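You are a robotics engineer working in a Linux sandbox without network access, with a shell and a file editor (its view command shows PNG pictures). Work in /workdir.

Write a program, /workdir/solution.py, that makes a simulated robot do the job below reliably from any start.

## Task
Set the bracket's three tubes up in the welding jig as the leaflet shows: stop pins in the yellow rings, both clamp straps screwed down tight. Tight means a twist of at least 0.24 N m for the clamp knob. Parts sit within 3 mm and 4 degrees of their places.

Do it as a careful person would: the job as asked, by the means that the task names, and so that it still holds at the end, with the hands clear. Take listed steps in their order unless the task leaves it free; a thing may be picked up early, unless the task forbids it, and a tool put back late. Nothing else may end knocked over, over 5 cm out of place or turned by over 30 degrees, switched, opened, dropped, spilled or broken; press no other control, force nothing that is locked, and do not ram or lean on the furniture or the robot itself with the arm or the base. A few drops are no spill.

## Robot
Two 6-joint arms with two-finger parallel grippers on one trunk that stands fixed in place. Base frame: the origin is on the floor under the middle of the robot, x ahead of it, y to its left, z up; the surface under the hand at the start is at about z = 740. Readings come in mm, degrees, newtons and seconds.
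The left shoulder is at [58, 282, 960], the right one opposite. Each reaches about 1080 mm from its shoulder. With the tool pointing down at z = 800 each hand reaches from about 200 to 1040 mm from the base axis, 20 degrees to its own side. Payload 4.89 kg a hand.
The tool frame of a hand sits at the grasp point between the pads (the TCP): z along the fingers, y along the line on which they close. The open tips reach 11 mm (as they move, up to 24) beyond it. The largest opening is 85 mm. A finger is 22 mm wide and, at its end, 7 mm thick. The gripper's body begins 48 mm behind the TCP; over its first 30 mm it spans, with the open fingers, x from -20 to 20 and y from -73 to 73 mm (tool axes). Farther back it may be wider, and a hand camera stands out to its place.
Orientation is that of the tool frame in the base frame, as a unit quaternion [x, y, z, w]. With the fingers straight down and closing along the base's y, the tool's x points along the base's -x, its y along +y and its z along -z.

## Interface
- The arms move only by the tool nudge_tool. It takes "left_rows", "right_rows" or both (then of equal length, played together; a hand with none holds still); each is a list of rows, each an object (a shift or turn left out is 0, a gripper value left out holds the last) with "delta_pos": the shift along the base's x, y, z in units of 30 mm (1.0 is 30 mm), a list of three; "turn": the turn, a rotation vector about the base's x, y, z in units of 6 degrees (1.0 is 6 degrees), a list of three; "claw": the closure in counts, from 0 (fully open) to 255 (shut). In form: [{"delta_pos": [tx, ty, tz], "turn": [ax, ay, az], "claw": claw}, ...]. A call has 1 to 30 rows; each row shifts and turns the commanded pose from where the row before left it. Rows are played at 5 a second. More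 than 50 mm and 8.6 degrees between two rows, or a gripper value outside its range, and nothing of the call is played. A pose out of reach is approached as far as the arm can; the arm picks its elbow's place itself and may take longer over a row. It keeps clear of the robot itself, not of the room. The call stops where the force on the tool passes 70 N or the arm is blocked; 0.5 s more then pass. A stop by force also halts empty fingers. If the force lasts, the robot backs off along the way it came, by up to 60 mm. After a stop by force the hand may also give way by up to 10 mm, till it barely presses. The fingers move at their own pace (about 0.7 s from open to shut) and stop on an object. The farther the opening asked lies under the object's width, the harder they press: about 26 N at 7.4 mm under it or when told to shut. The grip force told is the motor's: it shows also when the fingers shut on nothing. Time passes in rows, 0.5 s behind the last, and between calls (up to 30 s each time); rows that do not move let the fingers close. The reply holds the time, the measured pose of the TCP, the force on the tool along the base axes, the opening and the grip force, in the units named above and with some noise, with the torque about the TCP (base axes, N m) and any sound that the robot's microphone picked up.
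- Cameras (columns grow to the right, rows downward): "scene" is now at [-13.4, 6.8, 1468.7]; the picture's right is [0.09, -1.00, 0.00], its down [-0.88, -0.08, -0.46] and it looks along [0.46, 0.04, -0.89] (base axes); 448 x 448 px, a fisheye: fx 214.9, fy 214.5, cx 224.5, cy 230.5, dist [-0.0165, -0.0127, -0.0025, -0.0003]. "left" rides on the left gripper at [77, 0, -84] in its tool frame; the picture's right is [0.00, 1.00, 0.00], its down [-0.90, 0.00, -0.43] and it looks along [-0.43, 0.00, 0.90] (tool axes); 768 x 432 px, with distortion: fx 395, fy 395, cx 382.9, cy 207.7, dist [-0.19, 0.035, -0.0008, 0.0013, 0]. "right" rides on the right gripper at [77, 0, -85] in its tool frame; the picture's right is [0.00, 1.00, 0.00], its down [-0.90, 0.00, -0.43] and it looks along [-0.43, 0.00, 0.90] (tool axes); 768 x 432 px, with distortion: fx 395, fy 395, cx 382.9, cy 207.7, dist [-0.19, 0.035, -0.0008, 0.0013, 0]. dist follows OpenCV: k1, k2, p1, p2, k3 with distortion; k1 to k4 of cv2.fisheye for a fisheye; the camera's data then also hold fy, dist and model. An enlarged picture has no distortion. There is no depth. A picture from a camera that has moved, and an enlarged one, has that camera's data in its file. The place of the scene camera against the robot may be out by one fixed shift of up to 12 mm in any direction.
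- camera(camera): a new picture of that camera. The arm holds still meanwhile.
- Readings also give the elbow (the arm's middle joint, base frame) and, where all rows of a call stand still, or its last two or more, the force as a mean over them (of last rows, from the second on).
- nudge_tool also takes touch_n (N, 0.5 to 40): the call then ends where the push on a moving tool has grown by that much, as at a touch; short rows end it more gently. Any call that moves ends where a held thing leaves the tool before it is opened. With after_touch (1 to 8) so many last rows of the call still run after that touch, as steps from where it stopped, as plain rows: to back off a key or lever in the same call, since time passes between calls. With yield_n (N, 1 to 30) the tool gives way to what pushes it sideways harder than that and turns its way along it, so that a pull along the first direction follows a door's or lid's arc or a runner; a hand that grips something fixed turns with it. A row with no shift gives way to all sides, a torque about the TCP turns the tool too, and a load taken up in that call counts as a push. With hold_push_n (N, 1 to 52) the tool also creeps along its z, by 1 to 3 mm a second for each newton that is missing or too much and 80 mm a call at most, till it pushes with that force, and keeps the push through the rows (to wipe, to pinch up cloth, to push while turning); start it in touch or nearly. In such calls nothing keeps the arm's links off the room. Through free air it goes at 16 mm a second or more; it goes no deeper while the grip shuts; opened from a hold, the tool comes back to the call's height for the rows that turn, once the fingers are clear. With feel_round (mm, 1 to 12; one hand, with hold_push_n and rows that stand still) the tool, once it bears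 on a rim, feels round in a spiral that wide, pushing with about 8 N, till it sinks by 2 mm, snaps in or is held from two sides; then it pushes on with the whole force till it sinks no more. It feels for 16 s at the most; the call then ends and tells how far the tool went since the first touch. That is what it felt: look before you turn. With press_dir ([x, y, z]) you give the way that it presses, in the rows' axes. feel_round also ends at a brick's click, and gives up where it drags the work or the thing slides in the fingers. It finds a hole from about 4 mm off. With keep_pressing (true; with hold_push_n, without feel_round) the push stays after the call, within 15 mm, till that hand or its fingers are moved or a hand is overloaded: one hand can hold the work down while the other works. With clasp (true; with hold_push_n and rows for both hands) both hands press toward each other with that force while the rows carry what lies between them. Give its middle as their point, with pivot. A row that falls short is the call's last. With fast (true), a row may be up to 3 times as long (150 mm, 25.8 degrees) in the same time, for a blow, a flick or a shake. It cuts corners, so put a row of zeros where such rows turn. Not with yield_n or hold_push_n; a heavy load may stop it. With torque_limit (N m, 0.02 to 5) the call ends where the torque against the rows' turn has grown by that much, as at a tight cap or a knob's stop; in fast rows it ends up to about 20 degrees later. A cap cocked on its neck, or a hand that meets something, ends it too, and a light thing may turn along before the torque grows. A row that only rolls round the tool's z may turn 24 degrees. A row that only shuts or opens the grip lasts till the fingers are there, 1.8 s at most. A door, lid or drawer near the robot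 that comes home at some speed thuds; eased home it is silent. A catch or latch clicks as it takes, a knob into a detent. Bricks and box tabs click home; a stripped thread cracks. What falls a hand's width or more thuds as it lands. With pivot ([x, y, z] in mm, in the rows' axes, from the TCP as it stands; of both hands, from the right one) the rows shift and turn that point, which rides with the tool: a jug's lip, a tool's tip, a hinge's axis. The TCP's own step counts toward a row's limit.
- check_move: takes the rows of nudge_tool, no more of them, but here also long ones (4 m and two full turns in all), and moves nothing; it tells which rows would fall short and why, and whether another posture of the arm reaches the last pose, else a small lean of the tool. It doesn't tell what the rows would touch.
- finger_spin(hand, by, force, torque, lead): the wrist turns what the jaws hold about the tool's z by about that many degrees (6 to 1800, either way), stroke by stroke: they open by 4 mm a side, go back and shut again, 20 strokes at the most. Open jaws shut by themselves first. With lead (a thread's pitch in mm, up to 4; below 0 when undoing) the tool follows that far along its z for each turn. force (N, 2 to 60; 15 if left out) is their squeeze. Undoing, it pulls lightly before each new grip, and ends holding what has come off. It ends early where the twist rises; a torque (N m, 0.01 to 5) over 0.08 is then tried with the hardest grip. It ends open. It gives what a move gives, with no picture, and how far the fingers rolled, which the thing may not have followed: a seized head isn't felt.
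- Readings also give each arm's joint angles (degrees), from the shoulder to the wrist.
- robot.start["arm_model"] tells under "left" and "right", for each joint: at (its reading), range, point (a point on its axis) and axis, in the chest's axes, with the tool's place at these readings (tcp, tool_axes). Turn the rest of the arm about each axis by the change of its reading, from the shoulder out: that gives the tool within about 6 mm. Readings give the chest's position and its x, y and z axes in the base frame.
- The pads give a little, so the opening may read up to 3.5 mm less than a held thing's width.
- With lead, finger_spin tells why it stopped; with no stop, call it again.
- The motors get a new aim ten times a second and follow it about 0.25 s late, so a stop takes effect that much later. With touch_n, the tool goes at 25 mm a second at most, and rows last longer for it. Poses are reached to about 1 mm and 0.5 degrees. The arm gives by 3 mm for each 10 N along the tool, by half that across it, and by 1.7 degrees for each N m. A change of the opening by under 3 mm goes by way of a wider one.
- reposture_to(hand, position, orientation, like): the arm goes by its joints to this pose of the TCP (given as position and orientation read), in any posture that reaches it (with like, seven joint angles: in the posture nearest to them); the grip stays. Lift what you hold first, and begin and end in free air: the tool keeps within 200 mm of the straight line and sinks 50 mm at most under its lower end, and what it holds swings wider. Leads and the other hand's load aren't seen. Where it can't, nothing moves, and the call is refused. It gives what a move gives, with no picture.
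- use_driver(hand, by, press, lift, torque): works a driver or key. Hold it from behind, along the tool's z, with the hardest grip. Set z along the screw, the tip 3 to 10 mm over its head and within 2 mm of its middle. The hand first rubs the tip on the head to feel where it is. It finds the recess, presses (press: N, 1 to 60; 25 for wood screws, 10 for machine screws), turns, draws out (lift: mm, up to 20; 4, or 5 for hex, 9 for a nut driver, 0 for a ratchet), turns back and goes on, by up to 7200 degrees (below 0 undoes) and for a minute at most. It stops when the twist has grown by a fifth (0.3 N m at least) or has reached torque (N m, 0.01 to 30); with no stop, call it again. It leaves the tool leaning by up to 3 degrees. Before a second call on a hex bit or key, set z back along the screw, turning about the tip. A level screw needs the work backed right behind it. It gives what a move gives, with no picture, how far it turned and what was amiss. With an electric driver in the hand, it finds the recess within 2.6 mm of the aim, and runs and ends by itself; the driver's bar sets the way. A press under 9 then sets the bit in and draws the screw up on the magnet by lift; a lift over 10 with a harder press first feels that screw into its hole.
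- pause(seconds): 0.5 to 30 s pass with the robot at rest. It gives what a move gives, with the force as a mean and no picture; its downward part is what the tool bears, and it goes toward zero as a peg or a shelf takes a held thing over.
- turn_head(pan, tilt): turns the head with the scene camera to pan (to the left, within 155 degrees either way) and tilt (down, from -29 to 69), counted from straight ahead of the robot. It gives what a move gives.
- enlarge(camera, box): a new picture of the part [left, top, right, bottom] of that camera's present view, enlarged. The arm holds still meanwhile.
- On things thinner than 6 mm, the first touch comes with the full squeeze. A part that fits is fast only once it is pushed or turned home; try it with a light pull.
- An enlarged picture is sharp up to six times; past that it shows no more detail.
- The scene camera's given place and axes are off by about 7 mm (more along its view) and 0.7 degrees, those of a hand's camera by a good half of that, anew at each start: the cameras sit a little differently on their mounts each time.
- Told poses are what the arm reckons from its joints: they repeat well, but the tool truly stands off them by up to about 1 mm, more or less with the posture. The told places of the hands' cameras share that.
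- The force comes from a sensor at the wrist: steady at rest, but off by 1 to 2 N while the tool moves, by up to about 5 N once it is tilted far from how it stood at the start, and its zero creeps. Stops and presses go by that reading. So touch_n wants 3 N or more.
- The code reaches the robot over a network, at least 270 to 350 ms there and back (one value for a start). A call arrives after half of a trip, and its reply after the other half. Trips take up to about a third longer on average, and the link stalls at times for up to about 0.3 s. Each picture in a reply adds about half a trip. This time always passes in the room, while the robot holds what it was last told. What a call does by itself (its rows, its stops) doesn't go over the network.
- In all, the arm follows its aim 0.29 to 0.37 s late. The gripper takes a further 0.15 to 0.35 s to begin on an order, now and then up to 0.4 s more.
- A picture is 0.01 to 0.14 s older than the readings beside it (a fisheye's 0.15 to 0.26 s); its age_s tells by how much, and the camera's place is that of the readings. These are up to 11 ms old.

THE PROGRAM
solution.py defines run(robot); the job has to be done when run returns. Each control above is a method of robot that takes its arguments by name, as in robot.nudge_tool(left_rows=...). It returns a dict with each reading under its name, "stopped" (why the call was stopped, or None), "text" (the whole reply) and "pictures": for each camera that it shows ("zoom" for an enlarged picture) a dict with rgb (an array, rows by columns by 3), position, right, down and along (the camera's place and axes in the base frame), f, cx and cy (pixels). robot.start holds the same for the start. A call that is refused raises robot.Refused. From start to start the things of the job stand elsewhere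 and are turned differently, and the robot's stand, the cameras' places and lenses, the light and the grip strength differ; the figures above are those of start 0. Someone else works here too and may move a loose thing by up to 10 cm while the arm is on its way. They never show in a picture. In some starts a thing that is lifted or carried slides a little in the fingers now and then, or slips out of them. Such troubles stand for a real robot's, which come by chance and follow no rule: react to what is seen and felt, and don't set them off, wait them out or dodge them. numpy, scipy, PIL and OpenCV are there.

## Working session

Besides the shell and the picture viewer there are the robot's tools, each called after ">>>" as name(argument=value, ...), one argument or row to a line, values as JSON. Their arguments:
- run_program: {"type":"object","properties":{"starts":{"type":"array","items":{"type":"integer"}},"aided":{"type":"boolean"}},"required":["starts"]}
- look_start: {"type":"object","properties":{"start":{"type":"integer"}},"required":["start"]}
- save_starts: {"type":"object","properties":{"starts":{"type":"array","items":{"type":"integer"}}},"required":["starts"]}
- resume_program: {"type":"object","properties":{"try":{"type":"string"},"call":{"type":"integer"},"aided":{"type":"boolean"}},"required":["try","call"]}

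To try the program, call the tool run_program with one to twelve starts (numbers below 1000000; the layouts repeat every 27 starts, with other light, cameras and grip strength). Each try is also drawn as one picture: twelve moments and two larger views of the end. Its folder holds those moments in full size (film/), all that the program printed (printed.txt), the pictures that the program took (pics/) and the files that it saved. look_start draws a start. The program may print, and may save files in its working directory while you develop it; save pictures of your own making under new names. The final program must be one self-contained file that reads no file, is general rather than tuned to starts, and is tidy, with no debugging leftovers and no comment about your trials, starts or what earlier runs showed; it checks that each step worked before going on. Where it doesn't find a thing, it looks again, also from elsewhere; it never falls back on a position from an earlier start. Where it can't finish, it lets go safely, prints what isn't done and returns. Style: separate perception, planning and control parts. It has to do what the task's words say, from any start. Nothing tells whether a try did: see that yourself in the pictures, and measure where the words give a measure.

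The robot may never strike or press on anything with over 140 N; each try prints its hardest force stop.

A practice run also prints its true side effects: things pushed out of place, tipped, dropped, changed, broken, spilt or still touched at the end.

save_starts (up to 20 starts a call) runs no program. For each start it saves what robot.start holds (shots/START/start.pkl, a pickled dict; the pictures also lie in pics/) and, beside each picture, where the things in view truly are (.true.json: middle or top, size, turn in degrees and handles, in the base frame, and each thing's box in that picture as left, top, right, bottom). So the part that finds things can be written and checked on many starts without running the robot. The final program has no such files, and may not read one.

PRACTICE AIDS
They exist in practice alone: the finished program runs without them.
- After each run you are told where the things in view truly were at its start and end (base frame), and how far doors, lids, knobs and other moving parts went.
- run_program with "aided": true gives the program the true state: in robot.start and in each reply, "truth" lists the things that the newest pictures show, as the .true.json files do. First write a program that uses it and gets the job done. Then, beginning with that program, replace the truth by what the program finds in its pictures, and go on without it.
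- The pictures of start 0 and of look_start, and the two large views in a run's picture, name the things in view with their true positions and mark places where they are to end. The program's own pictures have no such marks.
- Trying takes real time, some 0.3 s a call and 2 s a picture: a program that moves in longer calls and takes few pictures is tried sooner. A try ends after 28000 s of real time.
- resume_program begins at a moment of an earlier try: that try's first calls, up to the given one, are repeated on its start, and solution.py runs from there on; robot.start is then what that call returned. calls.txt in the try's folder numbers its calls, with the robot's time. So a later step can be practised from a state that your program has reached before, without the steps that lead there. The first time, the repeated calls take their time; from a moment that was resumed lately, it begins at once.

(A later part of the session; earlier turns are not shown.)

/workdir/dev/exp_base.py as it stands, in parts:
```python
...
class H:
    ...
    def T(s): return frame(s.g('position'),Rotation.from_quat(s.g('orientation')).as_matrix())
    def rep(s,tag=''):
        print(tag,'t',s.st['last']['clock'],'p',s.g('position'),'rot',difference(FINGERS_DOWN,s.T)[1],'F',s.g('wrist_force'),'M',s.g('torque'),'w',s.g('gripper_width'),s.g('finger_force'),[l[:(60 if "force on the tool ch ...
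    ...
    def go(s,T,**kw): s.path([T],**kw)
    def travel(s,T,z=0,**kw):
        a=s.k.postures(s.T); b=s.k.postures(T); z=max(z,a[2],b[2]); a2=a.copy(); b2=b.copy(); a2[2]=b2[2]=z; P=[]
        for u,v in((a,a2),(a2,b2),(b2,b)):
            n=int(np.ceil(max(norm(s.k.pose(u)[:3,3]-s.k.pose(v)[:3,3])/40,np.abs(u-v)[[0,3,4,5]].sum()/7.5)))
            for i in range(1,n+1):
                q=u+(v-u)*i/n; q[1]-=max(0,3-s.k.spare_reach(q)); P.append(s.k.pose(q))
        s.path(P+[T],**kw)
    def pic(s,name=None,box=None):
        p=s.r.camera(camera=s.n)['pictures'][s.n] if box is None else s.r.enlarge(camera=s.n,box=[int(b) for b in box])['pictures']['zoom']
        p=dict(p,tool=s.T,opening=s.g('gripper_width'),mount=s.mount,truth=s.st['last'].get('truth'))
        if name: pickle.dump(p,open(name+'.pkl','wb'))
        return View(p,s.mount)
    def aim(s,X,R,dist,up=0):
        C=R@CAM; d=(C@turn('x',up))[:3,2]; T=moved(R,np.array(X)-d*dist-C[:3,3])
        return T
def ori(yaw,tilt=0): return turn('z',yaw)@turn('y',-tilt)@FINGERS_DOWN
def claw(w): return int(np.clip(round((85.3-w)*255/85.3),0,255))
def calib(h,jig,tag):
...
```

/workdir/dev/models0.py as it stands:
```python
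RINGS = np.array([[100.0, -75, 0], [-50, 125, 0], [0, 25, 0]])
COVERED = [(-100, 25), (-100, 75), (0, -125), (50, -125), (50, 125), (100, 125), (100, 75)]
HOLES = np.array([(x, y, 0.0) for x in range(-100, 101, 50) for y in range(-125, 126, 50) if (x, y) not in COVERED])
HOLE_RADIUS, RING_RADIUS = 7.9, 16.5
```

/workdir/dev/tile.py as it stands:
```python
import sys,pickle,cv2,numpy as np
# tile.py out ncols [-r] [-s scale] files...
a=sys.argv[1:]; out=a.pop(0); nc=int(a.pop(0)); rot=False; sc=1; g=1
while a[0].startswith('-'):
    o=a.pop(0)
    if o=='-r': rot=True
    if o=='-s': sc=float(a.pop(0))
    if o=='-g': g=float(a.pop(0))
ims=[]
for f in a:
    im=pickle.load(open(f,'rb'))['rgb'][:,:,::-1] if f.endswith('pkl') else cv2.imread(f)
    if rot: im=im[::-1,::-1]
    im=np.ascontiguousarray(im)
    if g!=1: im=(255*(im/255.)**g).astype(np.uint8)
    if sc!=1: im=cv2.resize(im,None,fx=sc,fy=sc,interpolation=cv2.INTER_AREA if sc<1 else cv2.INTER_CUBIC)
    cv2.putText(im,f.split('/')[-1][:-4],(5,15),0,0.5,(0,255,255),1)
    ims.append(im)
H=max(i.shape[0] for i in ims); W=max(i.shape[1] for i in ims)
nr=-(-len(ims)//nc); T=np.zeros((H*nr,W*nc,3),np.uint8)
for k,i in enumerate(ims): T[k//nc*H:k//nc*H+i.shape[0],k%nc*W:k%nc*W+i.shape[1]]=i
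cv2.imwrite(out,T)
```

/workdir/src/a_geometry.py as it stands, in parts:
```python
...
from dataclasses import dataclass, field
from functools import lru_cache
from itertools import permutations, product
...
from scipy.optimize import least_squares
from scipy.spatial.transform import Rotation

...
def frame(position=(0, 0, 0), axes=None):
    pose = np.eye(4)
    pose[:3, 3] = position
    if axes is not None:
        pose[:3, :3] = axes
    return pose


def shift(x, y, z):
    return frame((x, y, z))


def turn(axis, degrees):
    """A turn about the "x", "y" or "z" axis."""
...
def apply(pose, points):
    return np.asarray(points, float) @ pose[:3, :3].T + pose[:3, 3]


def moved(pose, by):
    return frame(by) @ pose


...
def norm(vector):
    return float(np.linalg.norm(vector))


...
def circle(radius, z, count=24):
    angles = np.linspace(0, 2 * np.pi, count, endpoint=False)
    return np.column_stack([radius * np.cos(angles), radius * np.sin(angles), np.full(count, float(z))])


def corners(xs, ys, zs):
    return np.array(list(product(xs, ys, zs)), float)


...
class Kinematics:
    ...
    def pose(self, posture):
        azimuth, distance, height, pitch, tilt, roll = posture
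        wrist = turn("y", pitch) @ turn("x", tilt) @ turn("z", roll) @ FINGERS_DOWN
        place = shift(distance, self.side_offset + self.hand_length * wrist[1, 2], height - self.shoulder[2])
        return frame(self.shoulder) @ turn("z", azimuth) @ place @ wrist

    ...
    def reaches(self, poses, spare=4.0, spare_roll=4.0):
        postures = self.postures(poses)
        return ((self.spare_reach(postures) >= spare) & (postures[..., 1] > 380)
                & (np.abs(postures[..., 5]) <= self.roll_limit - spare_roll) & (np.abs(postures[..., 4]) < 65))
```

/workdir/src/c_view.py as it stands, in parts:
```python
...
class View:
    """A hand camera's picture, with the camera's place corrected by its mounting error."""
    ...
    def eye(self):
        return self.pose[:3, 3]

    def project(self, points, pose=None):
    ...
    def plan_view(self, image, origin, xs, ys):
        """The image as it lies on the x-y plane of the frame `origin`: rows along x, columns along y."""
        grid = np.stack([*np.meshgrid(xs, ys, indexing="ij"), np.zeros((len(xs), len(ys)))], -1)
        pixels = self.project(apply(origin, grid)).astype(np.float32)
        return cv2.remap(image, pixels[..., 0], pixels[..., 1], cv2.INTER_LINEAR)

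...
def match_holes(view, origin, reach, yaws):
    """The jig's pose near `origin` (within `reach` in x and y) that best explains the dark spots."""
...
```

View /workdir/dev/t1.png

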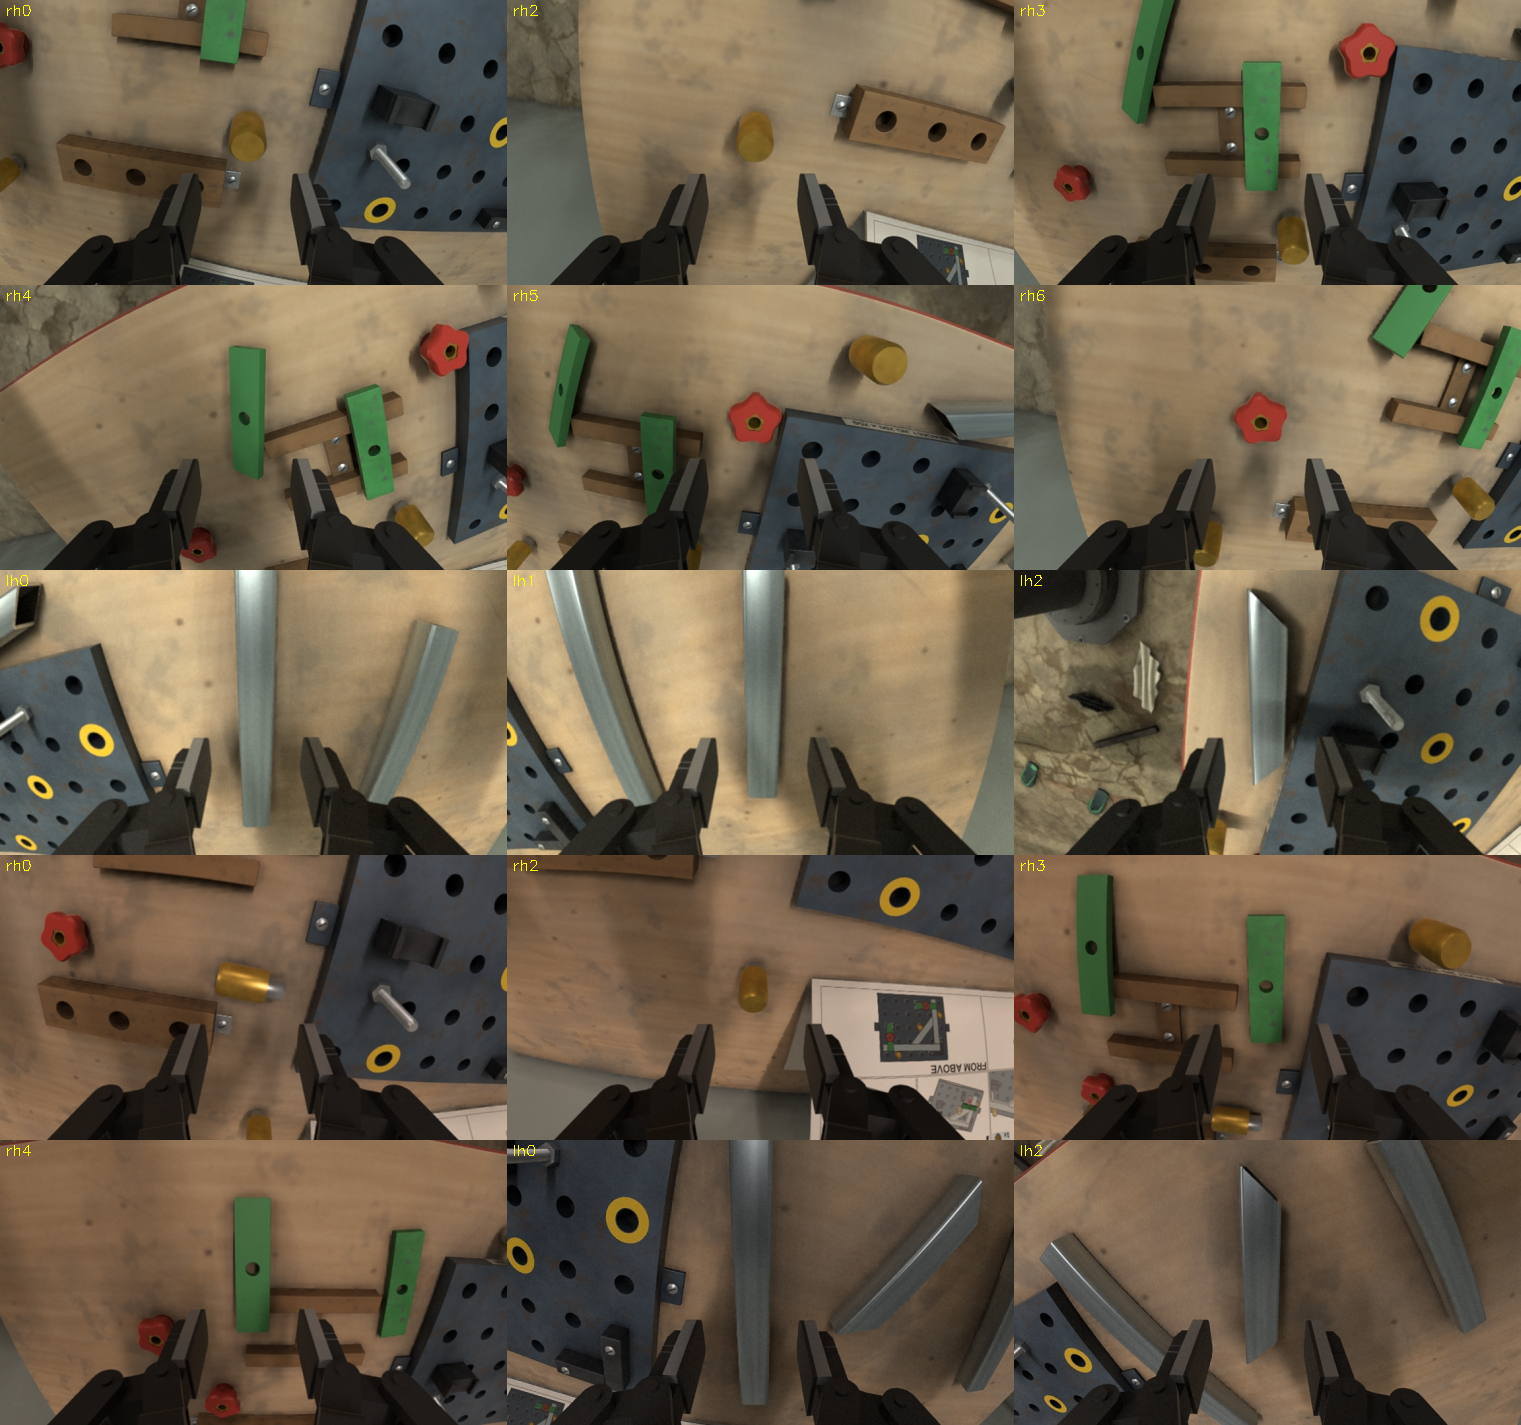

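View /workdir/dev/t2.png

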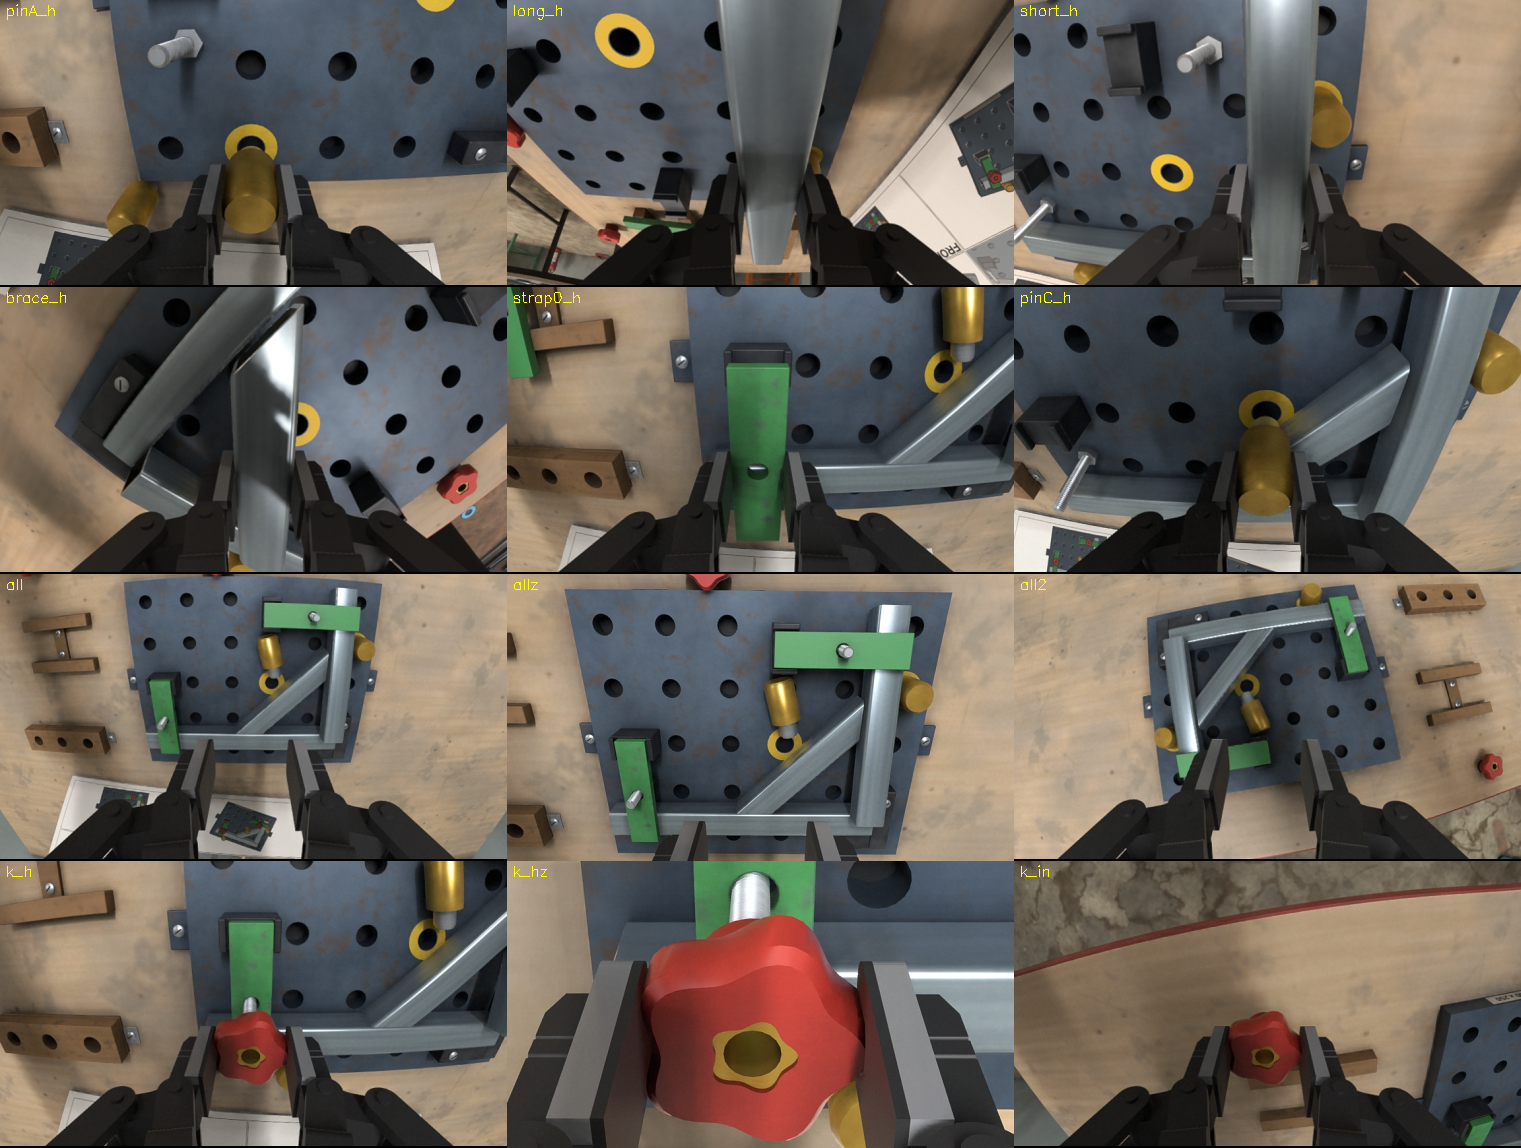

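```bash
cd /workdir && cat > dev/meas.py <<'EOF'
import sys,pickle,json,numpy as np
exec(open('src/a_geometry.py').read()); exec(open('dev/models0.py').read()); exec(open('src/c_view.py').read())
np.set_printoptions(suppress=True,linewidth=200,precision=1)
def load(s,n):
    d=f'runs/014_start{s}/'; p=pickle.load(open(d+n+'.pkl','rb')); m,j=pickle.load(open(d+'info.pkl','rb'))['left' if n[0]=='l' else 'right']
    return View(p,m,p['tool'],p['opening']),j,p
ims=[]
for s,n in [(0,'rw0'),(0,'lw0'),(14,'rw0'),(14,'lw0'),(24,'rw1'),(24,'lw1')]:
    v,j,p=load(s,n); print(s,j[:3,3],[ (t['name'],np.array(t['centre'])-j[:3,3],t['yaw'],t['size']) for t in p['truth'] if 'leaf' in t['name'] or 'jig' in t['name']])
    xs=np.arange(-300,600,2.); ys=np.arange(-750,750,2.)
    im=v.plan_view(v.rgb,j@shift(0,0,-16),xs,ys)[:,:,::-1].copy()
    for x in range(-300,600,100): cv2.line(im,(0,(x+300)//2),(750,(x+300)//2),(255,0,0) if x else (0,0,255),1)
    for y in range(-700,750,100): cv2.line(im,((y+750)//2,0),((y+750)//2,450),(255,0,0) if y else (0,0,255),1)
    ims.append(im)
cv2.imwrite('dev/t1.png',np.vstack([np.hstack(ims[i:i+2]) for i in (0,2,4)]))
EOF
python dev/meas.py; python - <<'EOF'
import pickle
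p=pickle.load(open('/workdir/runs/014_start4/rw0.pkl','rb'))
for t in p['truth']: print(t)
EOF
```

```text
0 [864.3 -50.6 756.5] []
0 [863.8 -50.2 756.2] []
14 [864.   50.6 757. ] []
14 [864.1  50.  755.4] []
24 [862.5 -51.3 756.1] []
24 [862.2 -51.4 756.5] []
{'name': 'long leg tube', 'centre': [744.0, 211.0, 752.0], 'size': [250.0, 25.0, 25.0], 'yaw': 173.0, 'tilt': 0, 'foot_top_z': [740.0, 765.0]}
{'name': 'short leg tube', 'centre': [788.0, 328.0, 752.0], 'size': [175.0, 25.0, 25.0], 'yaw': 167.0, 'tilt': 0, 'foot_top_z': [740.0, 765.0]}
{'name': 'mitred brace', 'centre': [659.0, -9.0, 752.0], 'size': [149.0, 25.0, 25.0], 'yaw': -78.0, 'tilt': 0, 'foot_top_z': [740.0, 765.0]}
{'name': 'stop pin', 'centre': [849.0, -264.0, 764.0], 'size': [25.0, 25.0, 49.0], 'yaw': -13.0, 'tilt': 0, 'foot_top_z': [740.0, 789.0]}
{'name': 'stop pin', 'centre': [634.0, -157.0, 764.0], 'size': [25.0, 25.0, 49.0], 'yaw': 117.0, 'tilt': 0, 'foot_top_z': [740.0, 789.0]}
{'name': 'stop pin', 'centre': [932.0, -497.0, 764.0], 'size': [25.0, 25.0, 49.0], 'yaw': -120.0, 'tilt': 0, 'foot_top_z': [740.0, 789.0]}
{'name': 'clamp strap', 'centre': [753.0, -291.0, 758.0], 'size': [100.0, 25.0, 8.0], 'yaw': 1.0, 'tilt': 0, 'foot_top_z': [754.0, 762.0]}
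{'name': 'clamp strap', 'centre': [697.0, -374.0, 751.0], 'size': [100.0, 25.0, 8.0], 'yaw': -20.0, 'tilt': 36, 'foot_top_z': [740.0, 761.0]}
{'name': 'clamp knob', 'centre': [694.0, -223.0, 752.0], 'size': [36.0, 34.0, 24.0], 'yaw': -84.0, 'tilt': 0, 'foot_top_z': [740.0, 764.0]}
{'name': 'clamp knob', 'centre': [809.0, -468.0, 752.0], 'size': [36.0, 34.0, 24.0], 'yaw': 69.0, 'tilt': 0, 'foot_top_z': [740.0, 764.0]}
```

View /workdir/dev/t1.png

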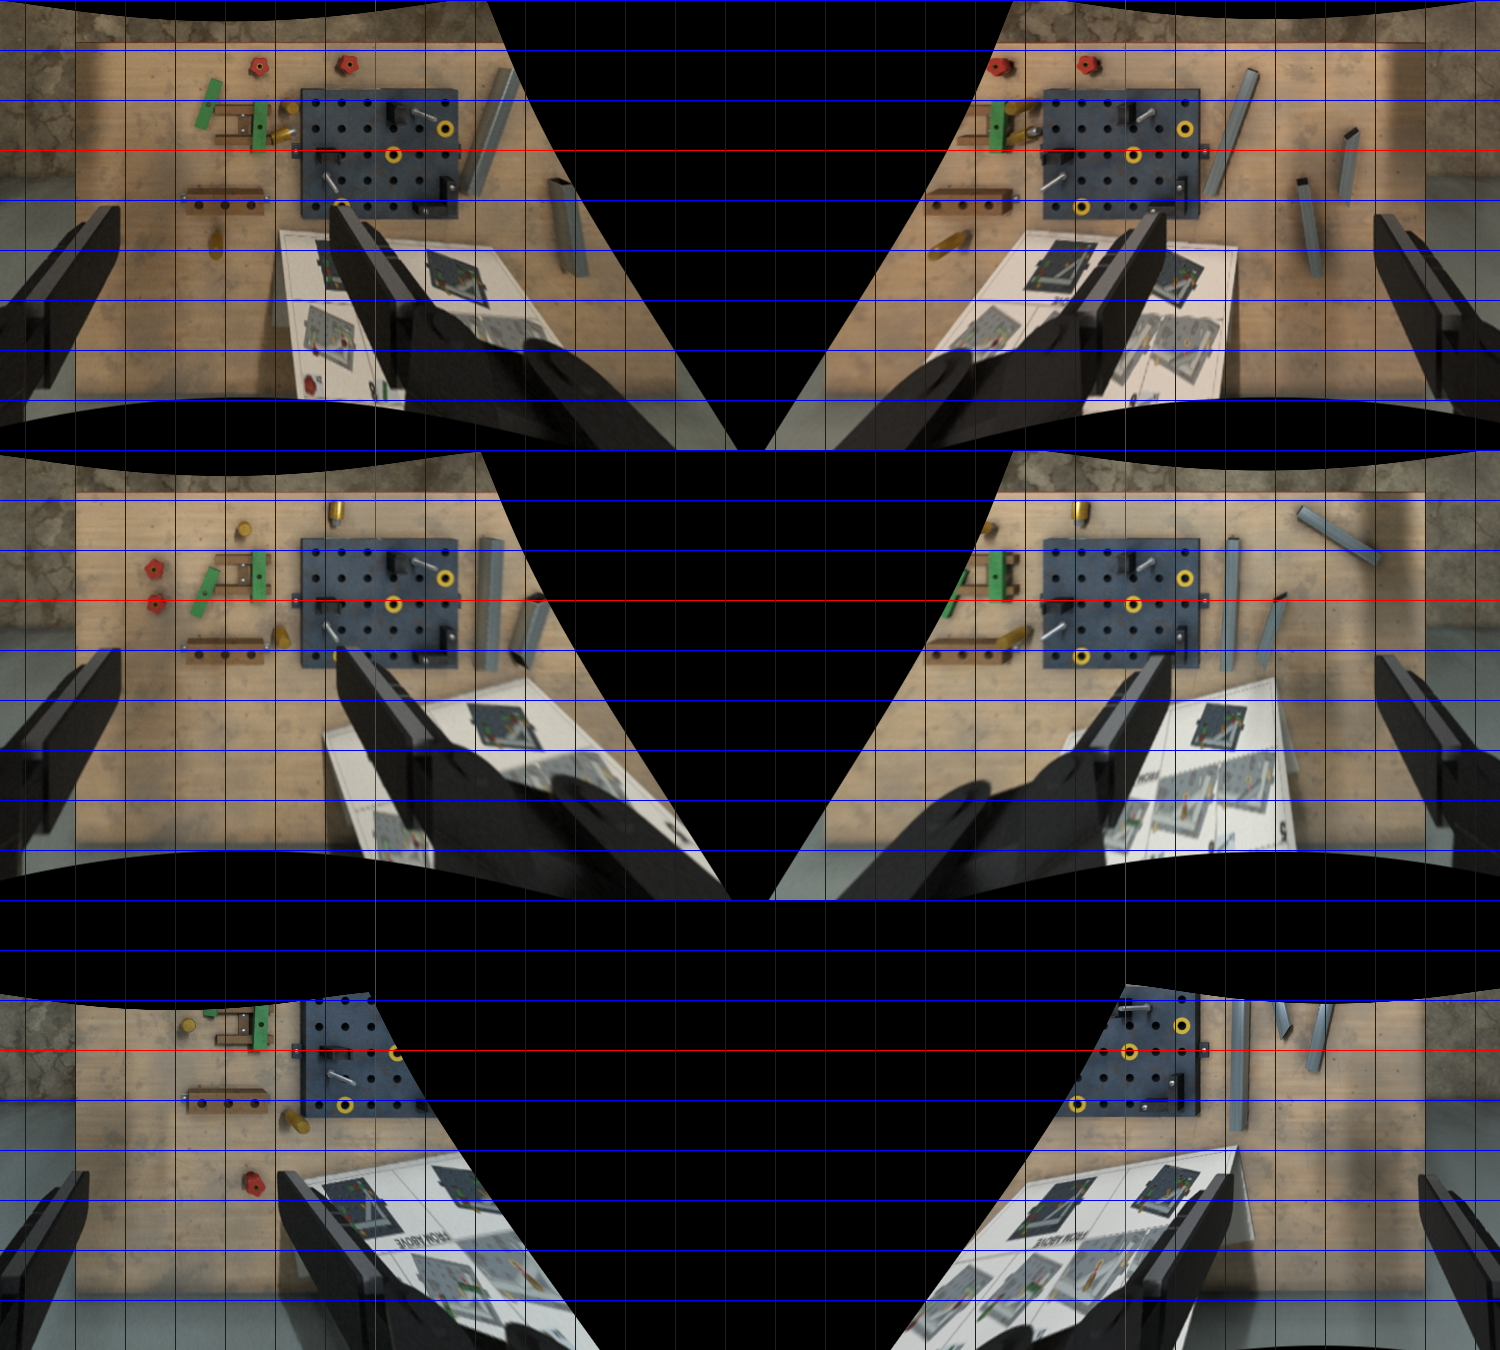

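```bash
cd /workdir && sed -i 's/^from scipy.spatial.transform import Rotation/from scipy.spatial import ConvexHull\nfrom scipy.spatial.transform import Rotation/' src/a_geometry.py && cat > src/b_models.py <<'EOF'


# ======================================================================================
# Models: the parts, the jig and its bench, and the hand
# ======================================================================================


class Solid:
    """A convex body, as its corner points and the planes of its faces."""

    def __init__(self, points, planes=None):
        self.points = np.asarray(points, float)
        self.planes = np.unique(ConvexHull(self.points).equations.round(4), axis=0) if planes is None else planes
        self.low, self.high = self.points.min(0), self.points.max(0)

    def at(self, pose):
        normals = self.planes[:, :3] @ pose[:3, :3].T
        return Solid(apply(pose, self.points), np.column_stack([normals, self.planes[:, 3] - normals @ pose[:3, 3]]))

    def distance(self, points):
        return (points @ self.planes[:, :3].T + self.planes[:, 3]).max(-1)

    def hides(self, eye, points, grown=0.0):
        """Whether the body lies between the eye and each point."""
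        height = self.planes[:, :3] @ eye + self.planes[:, 3] - grown
        slope = (points - eye) @ self.planes[:, :3].T
        crossing = -height / np.where(np.abs(slope) < 1e-9, 1e-9, slope)
        enters = np.where(slope <= -1e-9, crossing, 0).max(-1)
        leaves = np.where(slope > -1e-9, crossing, 1).min(-1)
        return np.maximum(enters, 0) < np.minimum(leaves, 1)

    def skin(self, spacing):
        """Points spread over the body's surface."""
        hull = ConvexHull(self.points)
        points = [self.points]
        for a, b, c in self.points[hull.simplices]:
            count = int(2 * max(norm(b - a), norm(c - a), norm(c - b)) / spacing) + 1
            u, v = (np.indices((count + 1, count + 1)) / count).reshape(2, -1, 1)
            points.append((a + u * (b - a) + v * (c - a))[(u + v)[:, 0] <= 1 + 1e-9])
        points = np.vstack(points)
        return points[np.unique(np.round(points / spacing), axis=0, return_index=True)[1]]


def box(xs, ys, zs):
    return Solid(corners(xs, ys, zs))


def turned_body(*profile, count=24):
    """A body of revolution from (radius, z) pairs."""
    return Solid(np.vstack([circle(radius, z, count) for radius, z in profile]))


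def tube(length, mitre=0.0):
    """Square tube along x with rounded edges; a mitre shortens its +y face at both ends."""
    quarter = circle(2.5, 0, 12)[:4, :2] + 10.0
    section = np.vstack([quarter * signs for signs in product((1, -1), repeat=2)])
    return Solid([(end * (length / 2 - mitre * (y + 12.5)), y, z) for end in (1, -1) for y, z in section])


def knob_lobes():
    def outline(angle, inset, z):
        radius = 17.0 + 1.9 * np.cos(np.radians(5 * angle)) - inset
        return radius * np.cos(np.radians(angle)), radius * np.sin(np.radians(angle)), z

    lobe = Solid([outline(angle, inset, z) for angle in range(-24, 25, 6) for inset, z in ((1.5, -12), (0, -10), (0, 9), (2.5, 12))]
                 + [(0, 0, -12), (0, 0, 12)])
    return [lobe.at(turn("z", 72 * i)) for i in range(5)] + [turned_body((15.1, -10), (15.1, 9))]


@dataclass(eq=False)
class Kind:
    """A sort of part. Its frame has x along a bar, and z along the axis of a round part."""
    name: str
    count: int
    colour: str
    outline: list
    body: list
    width: float
    twins: list
    round: bool = False

    @cached_property
    def points(self):
        return np.vstack([solid.points for solid in self.body])

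    @cached_property
    def skin(self):
        return np.vstack([solid.skin(5.0) for solid in self.body])


PIN_BODY = turned_body((12.5, -17.5), (12.5, 15.5), (10.5, 17.5))
PIN_SHANK = turned_body((5.7, -31.5), (7.7, -29.5), (7.7, -17.5), count=12)
STRAP_BAR = box((-50, 50), (-12.5, 12.5), (-4, 4))
FOUR_FACES = [turn("x", roll) for roll in (0, 90, 180, 270)]

PIN = Kind("stop pin", 3, "gold", [PIN_BODY], [PIN_BODY, PIN_SHANK], 25, [np.eye(4)], round=True)
KNOB = Kind("clamp knob", 2, "red", knob_lobes(), [turned_body((18.0, -12), (18.0, 12))], 35, [np.eye(4)], round=True)
STRAP = Kind("clamp strap", 2, "green", [STRAP_BAR], [STRAP_BAR], 25, FOUR_FACES[::2])
LONG = Kind("long tube", 1, "steel", [tube(250)], [tube(250)], 25, FOUR_FACES)
SHORT = Kind("short tube", 1, "steel", [tube(175)], [tube(175)], 25, FOUR_FACES)
BRACE = Kind("brace", 1, "steel", [tube(149, 1.0)], [tube(149, 1.0)], 25, [np.eye(4), turn("y", 180)])
KINDS = [PIN, KNOB, STRAP, LONG, SHORT, BRACE]

# The jig's frame lies in the middle of its top face, with x away from the robot.
RINGS = np.array([[100.0, -75, 0], [-50, 125, 0], [0, 25, 0]])
COVERED = [(-100, 25), (-100, 75), (0, -125), (50, -125), (50, 125), (100, 125), (100, 75)]
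HOLES = np.array([(x, y, 0.0) for x in range(-100, 101, 50) for y in range(-125, 126, 50) if (x, y) not in COVERED])
HOLE_RADIUS, RING_RADIUS = 7.9, 16.5
CLAMPS = [shift(37.5, -106, 0), shift(-85, 62.5, 0) @ turn("z", 90)]
STUD_TOP, BENCH_LEVEL, RAIL_LEVEL = 51.5, -16.0, -2.0

BENCH = box((-215, 485), (-600, 600), (-60, BENCH_LEVEL))
PLATE = box((-125, 125), (-150, 150), (BENCH_LEVEL, 0))
FENCE = [box((87.5, 103.5), (59, 128.5), (0, 18)), box((38, 103.5), (112.5, 128.5), (0, 18))]
STUDS = [solid.at(clamp) for clamp in CLAMPS
         for solid in (turned_body((4, 0), (4, STUD_TOP), count=8), turned_body((8, 0), (8, 6.5), count=8))]
HEELS = [solid.at(clamp) for clamp in CLAMPS
         for solid in (box((-52, -32), (-18, 18), (0, 25)), box((-52, -32), (13.5, 18), (25, 30)),
                       box((-52, -32), (-18, -13.5), (25, 30)))]
TABS = [box((-15, 15), (-168, 168), (BENCH_LEVEL, -10))]
STRAP_REST = [box((-92, -77), (-320, -210), (BENCH_LEVEL, RAIL_LEVEL)), box((-32, -17), (-320, -210), (BENCH_LEVEL, RAIL_LEVEL)),
              box((-77, -32), (-275, -255), (BENCH_LEVEL, -9))]
PIN_RACK = [box((77, 113), (-370, -220), (BENCH_LEVEL, 6)), box((85, 105), (-385, -205), (BENCH_LEVEL, -10))]
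FIXTURES = [PLATE, *FENCE, *STUDS, *HEELS, *TABS, *STRAP_REST, *PIN_RACK]

# The leaflet stands like a tent; its frame lies in the middle of its front foot.
LEAFLET = Solid([(x, y, z) for y in (-210, 210) for x, z in ((0, 0), (135, 265), (193, 0))])

CAMERA = frame((77, 0, -85), np.column_stack([(0, 1, 0), (-0.9018, 0, -0.4323), (-0.4323, 0, 0.9018)]))
WIDEST = 85.0


def finger_tip(opening):
    """How far the tips reach beyond the tool's origin."""
    return 11 + np.sqrt(57.5 ** 2 - (37 - (WIDEST - opening) / 2) ** 2) - 44


@lru_cache(maxsize=None)
def fingers(opening):
    """The pads and links of both fingers, in the tool's frame."""
    tip, y = finger_tip(opening), opening / 2
    pad = Solid([(x, y + out, tip - back) for x in (-11, 11) for out, back in ((0, 0), (7.5, 0), (7.5, 7), (0, 38), (7.5, 38))])
    back = Solid([(x, y + out, tip - back) for x in (-8, 8) for out, back in ((7.5, 7), (13, 14), (13, 38), (7.5, 38))])
    link = Solid([(x, y + out, tip - back) for x in (-14, 14) for out, back in ((0, 38), (22, 37), (31, 44), (0, 55))]
                 + [(x, side, z) for x in (-19, 19) for side, z in ((71, -72), (71, -95), (10, -95), (10, -50))])
    return [solid.at(turn("z", yaw)) for solid in (pad, back, link) for yaw in (0, 180)]


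PALM = box((-20, 20), (-40, 40), (-100, -48))
HAND_BACK = [turned_body((42, -100), (42, -190), count=12), box((-55, -30), (-18, 18), (-120, -83)),
             box((30, 98), (-25, 25), (-115, -82)), turned_body((45, -185), (70, -215), (70, -275), (45, -305), count=12)]


@lru_cache(maxsize=None)
def hand_skin(opening):
    """Points on the hand in the tool's frame, and the room that each of them needs."""
    pieces = [(solid, 3.5, 0.0) for solid in fingers(opening)[:4]] + [(solid, 8.0, 3.0) for solid in (*fingers(opening)[4:], PALM)]
    pieces += [(solid, 18.0, 12.0) for solid in HAND_BACK]
    skins = [solid.skin(spacing) for solid, spacing, _ in pieces]
    return np.vstack(skins), np.concatenate([np.full(len(skin), piece[2]) for skin, piece in zip(skins, pieces)])
EOF
sed -i 's/^from functools import lru_cache/from functools import cached_property, lru_cache/' src/a_geometry.py
cat > dev/lib.py <<'EOF'
import sys,pickle,json,glob,time,os
for f in sorted(glob.glob('/workdir/src/*.py')): exec(compile(open(f).read(),f,'exec'))
np.set_printoptions(suppress=True,linewidth=200,precision=1)
def load(s,n):
    d=f'/workdir/runs/014_start{s}/'; p=pickle.load(open(d+n+'.pkl','rb')); m,j=pickle.load(open(d+'info.pkl','rb'))['left' if n[0]=='l' else 'right']
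    return View(p,m,p['tool'],p['opening']),j,p
def wire(im,v,solid,col=(0,255,255),sc=1,off=(0,0)):
    P=solid.points; D=np.abs(P@solid.planes[:,:3].T+solid.planes[:,3])<0.02
    for i in range(len(P)):
        for k in range(i):
            if (D[i]&D[k]).sum()>=2:
                X=P[i]+np.linspace(0,1,12)[:,None]*(P[k]-P[i])
                if (((X-v.eye)@v.pose[:3,2])<10).any(): continue
                q=(v.project(X)+0.5-off)*sc-0.5
                cv2.polylines(im,[np.round(q*16).astype(np.int32)],False,col,1,cv2.LINE_AA,4)
def big(v,sc=2): return cv2.resize(v.rgb[:,:,::-1],None,fx=sc,fy=sc,interpolation=cv2.INTER_CUBIC)
def tile(ims,nc,out='/workdir/dev/t1.png'):
    H=max(i.shape[0] for i in ims); W=max(i.shape[1] for i in ims); nr=-(-len(ims)//nc); T=np.zeros((H*nr,W*nc,3),np.uint8)
    for k,i in enumerate(ims): T[k//nc*H:k//nc*H+i.shape[0],k%nc*W:k%nc*W+i.shape[1]]=i if i.ndim==3 else i[...,None]
    cv2.imwrite(out,T)
EOF
cat > dev/ov.py <<'EOF'
exec(open('/workdir/dev/lib.py').read())
print([len(hand_skin(45)[0])],[len(k.skin) for k in KINDS])
ims=[]
for s,n in [(4,'rh3'),(4,'rh0')]:
    v,j,p=load(s,n); im=big(v)
    for f in FIXTURES: wire(im,v,f.at(j),sc=2)
    for f in fingers(round(v.opening))+[PALM]: wire(im,v,f.at(v.tool),(255,255,0),sc=2)
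    ims.append(im)
tile(ims,1)
EOF
python dev/ov.py
```

```text
[1888] [196, 218, 278, 851, 625, 477]
```

View /workdir/dev/t1.png

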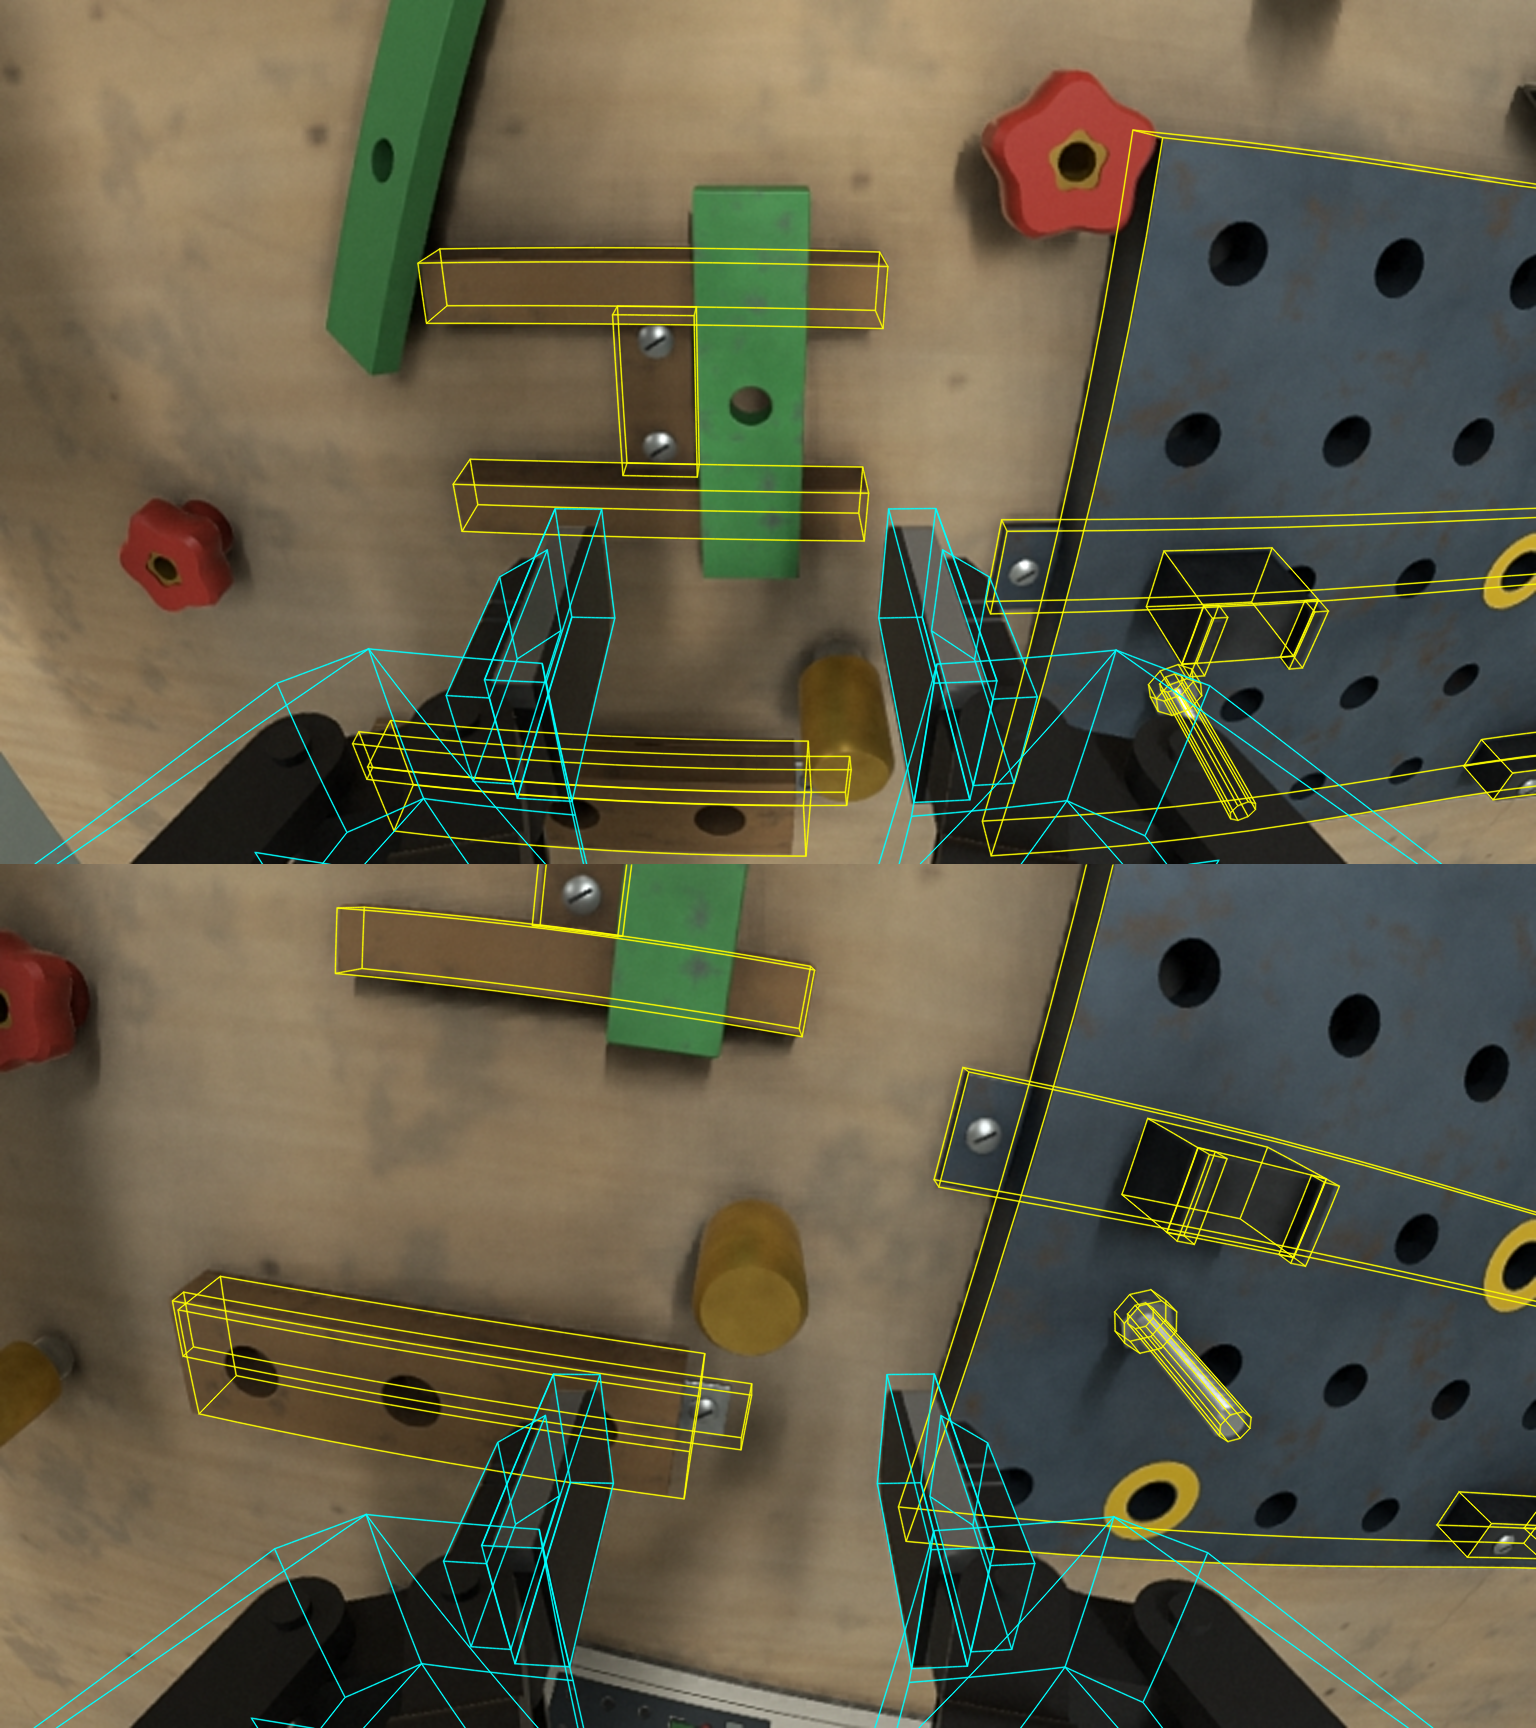

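```bash
cd /workdir && cat > dev/exp4.py <<'EOF'
def run(robot):
    st={'last':robot.start}; L=H(robot,'left',st); R=H(robot,'right',st)
    L.travel(moved(ori(0),[560,480,1100]))
    R.travel(moved(ori(10),[680,-60,1120])); v=R.pic('s0')
    jig=match_holes(v,shift(850,20,756),(160,200),range(-20,21,2))
    j=calib(R,jig,'rc')
    for name,X,yaws in (('knob',(645,-341,752),(0,-90)),('pin',(850,-249,764),(-10,)),('brace',(770,368,752),())):
        for yaw in yaws:
            for tilt in (-25,25,40):
                T=R.aim(X,ori(yaw,tilt),230,12)
                if not R.k.reaches(T): continue
                R.travel(T,z=950); v=R.pic(); c=v.project(np.array(X,float)); R.pic(f'{name}_{yaw}_{tilt}',[c[0]-64,c[1]-36,c[0]+64,c[1]+36] if name=='knob' else [c[0]-96,c[1]-54,c[0]+96,c[1]+54])
    for w in (85,60,45,35,25,0):
        T=moved(ori(0),[750,-470,775]); R.travel(T,z=0 if w<85 else 950,claw=claw(w),hold=5); R.pic(f'f{w}')
        R.go(moved(T,[0,0,-35]),touch_n=4,hold=0,step=3); R.rep(f'touch {w}')
        R.go(T)
    pickle.dump(j,open('jig.pkl','wb'))
EOF
cat src/a_geometry.py src/b_models.py src/c_view.py dev/exp_base.py dev/exp4.py > solution.py
```

```text
(no output)
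```

>>> run_program(
  starts=[1],
  aided=true,
)

```text
start 1: the program ran to its end; ended at 133 s after 62 calls; force stops 0; side effects: none; picture: runs/015_start1/film.png
truly, at the start (base frame, mm): long leg tube middle [721.0, 145.0, 752.0], turned -5.0 degrees; short leg tube middle [939.0, 241.0, 752.0], turned 115.0 degrees; mitred brace middle [770.0, 368.0, 752.0], turned -166.0 degrees; stop pin middle [850.0, -249.0, 764.0], turned 18.0 degrees; stop pin middle [952.0, -203.0, 764.0], turned -112.0 degrees; stop pin middle [1020.0, -452.0, 764.0], turned -172.0 degrees; clamp strap middle [757.0, -278.0, 758.0], turned -9.0 degrees; clamp strap middle [764.0, -338.0, 758.0], turned 0.0 degrees; clamp knob middle [669.0, -89.0, 752.0], turned -129.0 degrees; clamp knob middle [645.0, -341.0, 752.0], turned 98.0 degrees
truly, at the end (base frame, mm): long leg tube middle [721.0, 145.0, 752.0], turned -5.0 degrees; short leg tube middle [939.0, 241.0, 752.0], turned 115.0 degrees; mitred brace middle [770.0, 368.0, 752.0], turned -166.0 degrees; stop pin middle [850.0, -249.0, 764.0], turned 18.0 degrees; stop pin middle [952.0, -203.0, 764.0], turned -112.0 degrees; stop pin middle [1020.0, -452.0, 764.0], turned -172.0 degrees; clamp strap middle [757.0, -278.0, 758.0], turned -9.0 degrees; clamp strap middle [764.0, -338.0, 758.0], turned 0.0 degrees; clamp knob middle [669.0, -89.0, 752.0], turned -129.0 degrees; clamp knob middle [645.0, -341.0, 752.0], turned 98.0 degrees
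0 [  16.22  766.49 1047.82   -0.      0.      9.91] 81 22
1 [ 18.61 827.7  957.39  -0.66  -4.96  97.55] 57 21
2 [ 15.2  820.94 957.39   0.95   4.91 -79.03] 56 20
3 [ 14.48 749.72 889.49 -24.55   4.9   10.59] 251 17
4 [ 25.82 738.49 957.15 -30.99 -17.15 153.85] 270 22
right mount [1.1  1.15 2.83] [-0.16 -0.1  -0.09] jig [812.93 -51.02 755.36] -0.11897137949634673
   local [ 0.17 -0.4  -0.08] 0.09033355853572551
   local [-0.04 -0.08  0.01] 0.10902338493514238
   local [-0.1  -0.11  0.3 ] 0.10639642416409366
   local [-0.14  0.23 -0.29] 0.12878281461226196
   local [-0.2  -0.16 -0.13] 0.07500182762310345
touch 85 t 95.8 p [749.9, -470.0, 750.0] rot [ 0.    0.11 -0.23] F [0.6, -1.4, 1.2] M [0.18, 0.07, 0.02] w 85.3 0.4 ['stopped in row 11 (right hand): the force on the tool change']
touch 60 t 103.3 p [749.9, -470.2, 758.1] rot [ 0.    0.11 -0.23] F [0.2, -0.7, 1.0] M [0.12, 0.04, 0.01] w 60.3 0.0 ['stopped in row 8 (right hand): the force on the tool changed']
touch 45 t 110.3 p [749.7, -470.2, 761.3] rot [ 0.11  0.34 -0.23] F [1.1, -0.8, 1.6] M [0.13, 0.17, 0.02] w 45.2 0.0 ['stopped in row 7 (right hand): the force on the tool changed']
touch 35 t 117.3 p [749.8, -470.1, 762.6] rot [-0.11 -0.23 -0.23] F [1.0, -0.3, 1.6] M [0.05, 0.09, 0.01] w 35.1 0.1 ['stopped in row 6 (right hand): the force on the tool changed']
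touch 25 t 124.3 p [749.9, -470.0, 763.1] rot [-0.11 -0.11  0.34] F [0.6, -0.8, 0.6] M [0.12, 0.09, 0.01] w 25.2 0.0 ['stopped in row 6 (right hand): the force on the tool changed']
touch 0 t 131.2 p [750.0, -470.2, 763.2] rot [-0.11 -0.11  0.34] F [-0.4, -0.6, 2.2] M [0.15, -0.01, 0.02] w 0.0 27.6 ['stopped in row 7 (right hand): the force on the tool changed']
```

```bash
cd /workdir && ls runs/015_start1/*.pkl | xargs -n1 basename | tr '\n' ' '; python dev/tile.py dev/t1.png 2 runs/015_start1/knob*.pkl runs/015_start1/pin_-10_{25,40}.pkl
```

```text
f0.pkl f25.pkl f35.pkl f45.pkl f60.pkl f85.pkl jig.pkl knob_-90_-25.pkl knob_-90_25.pkl knob_-90_40.pkl knob_0_-25.pkl knob_0_25.pkl knob_0_40.pkl pin_-10_25.pkl pin_-10_40.pkl rc0.pkl rc1.pkl rc2.pkl rc3.pkl rc4.pkl s0.pkl 
```

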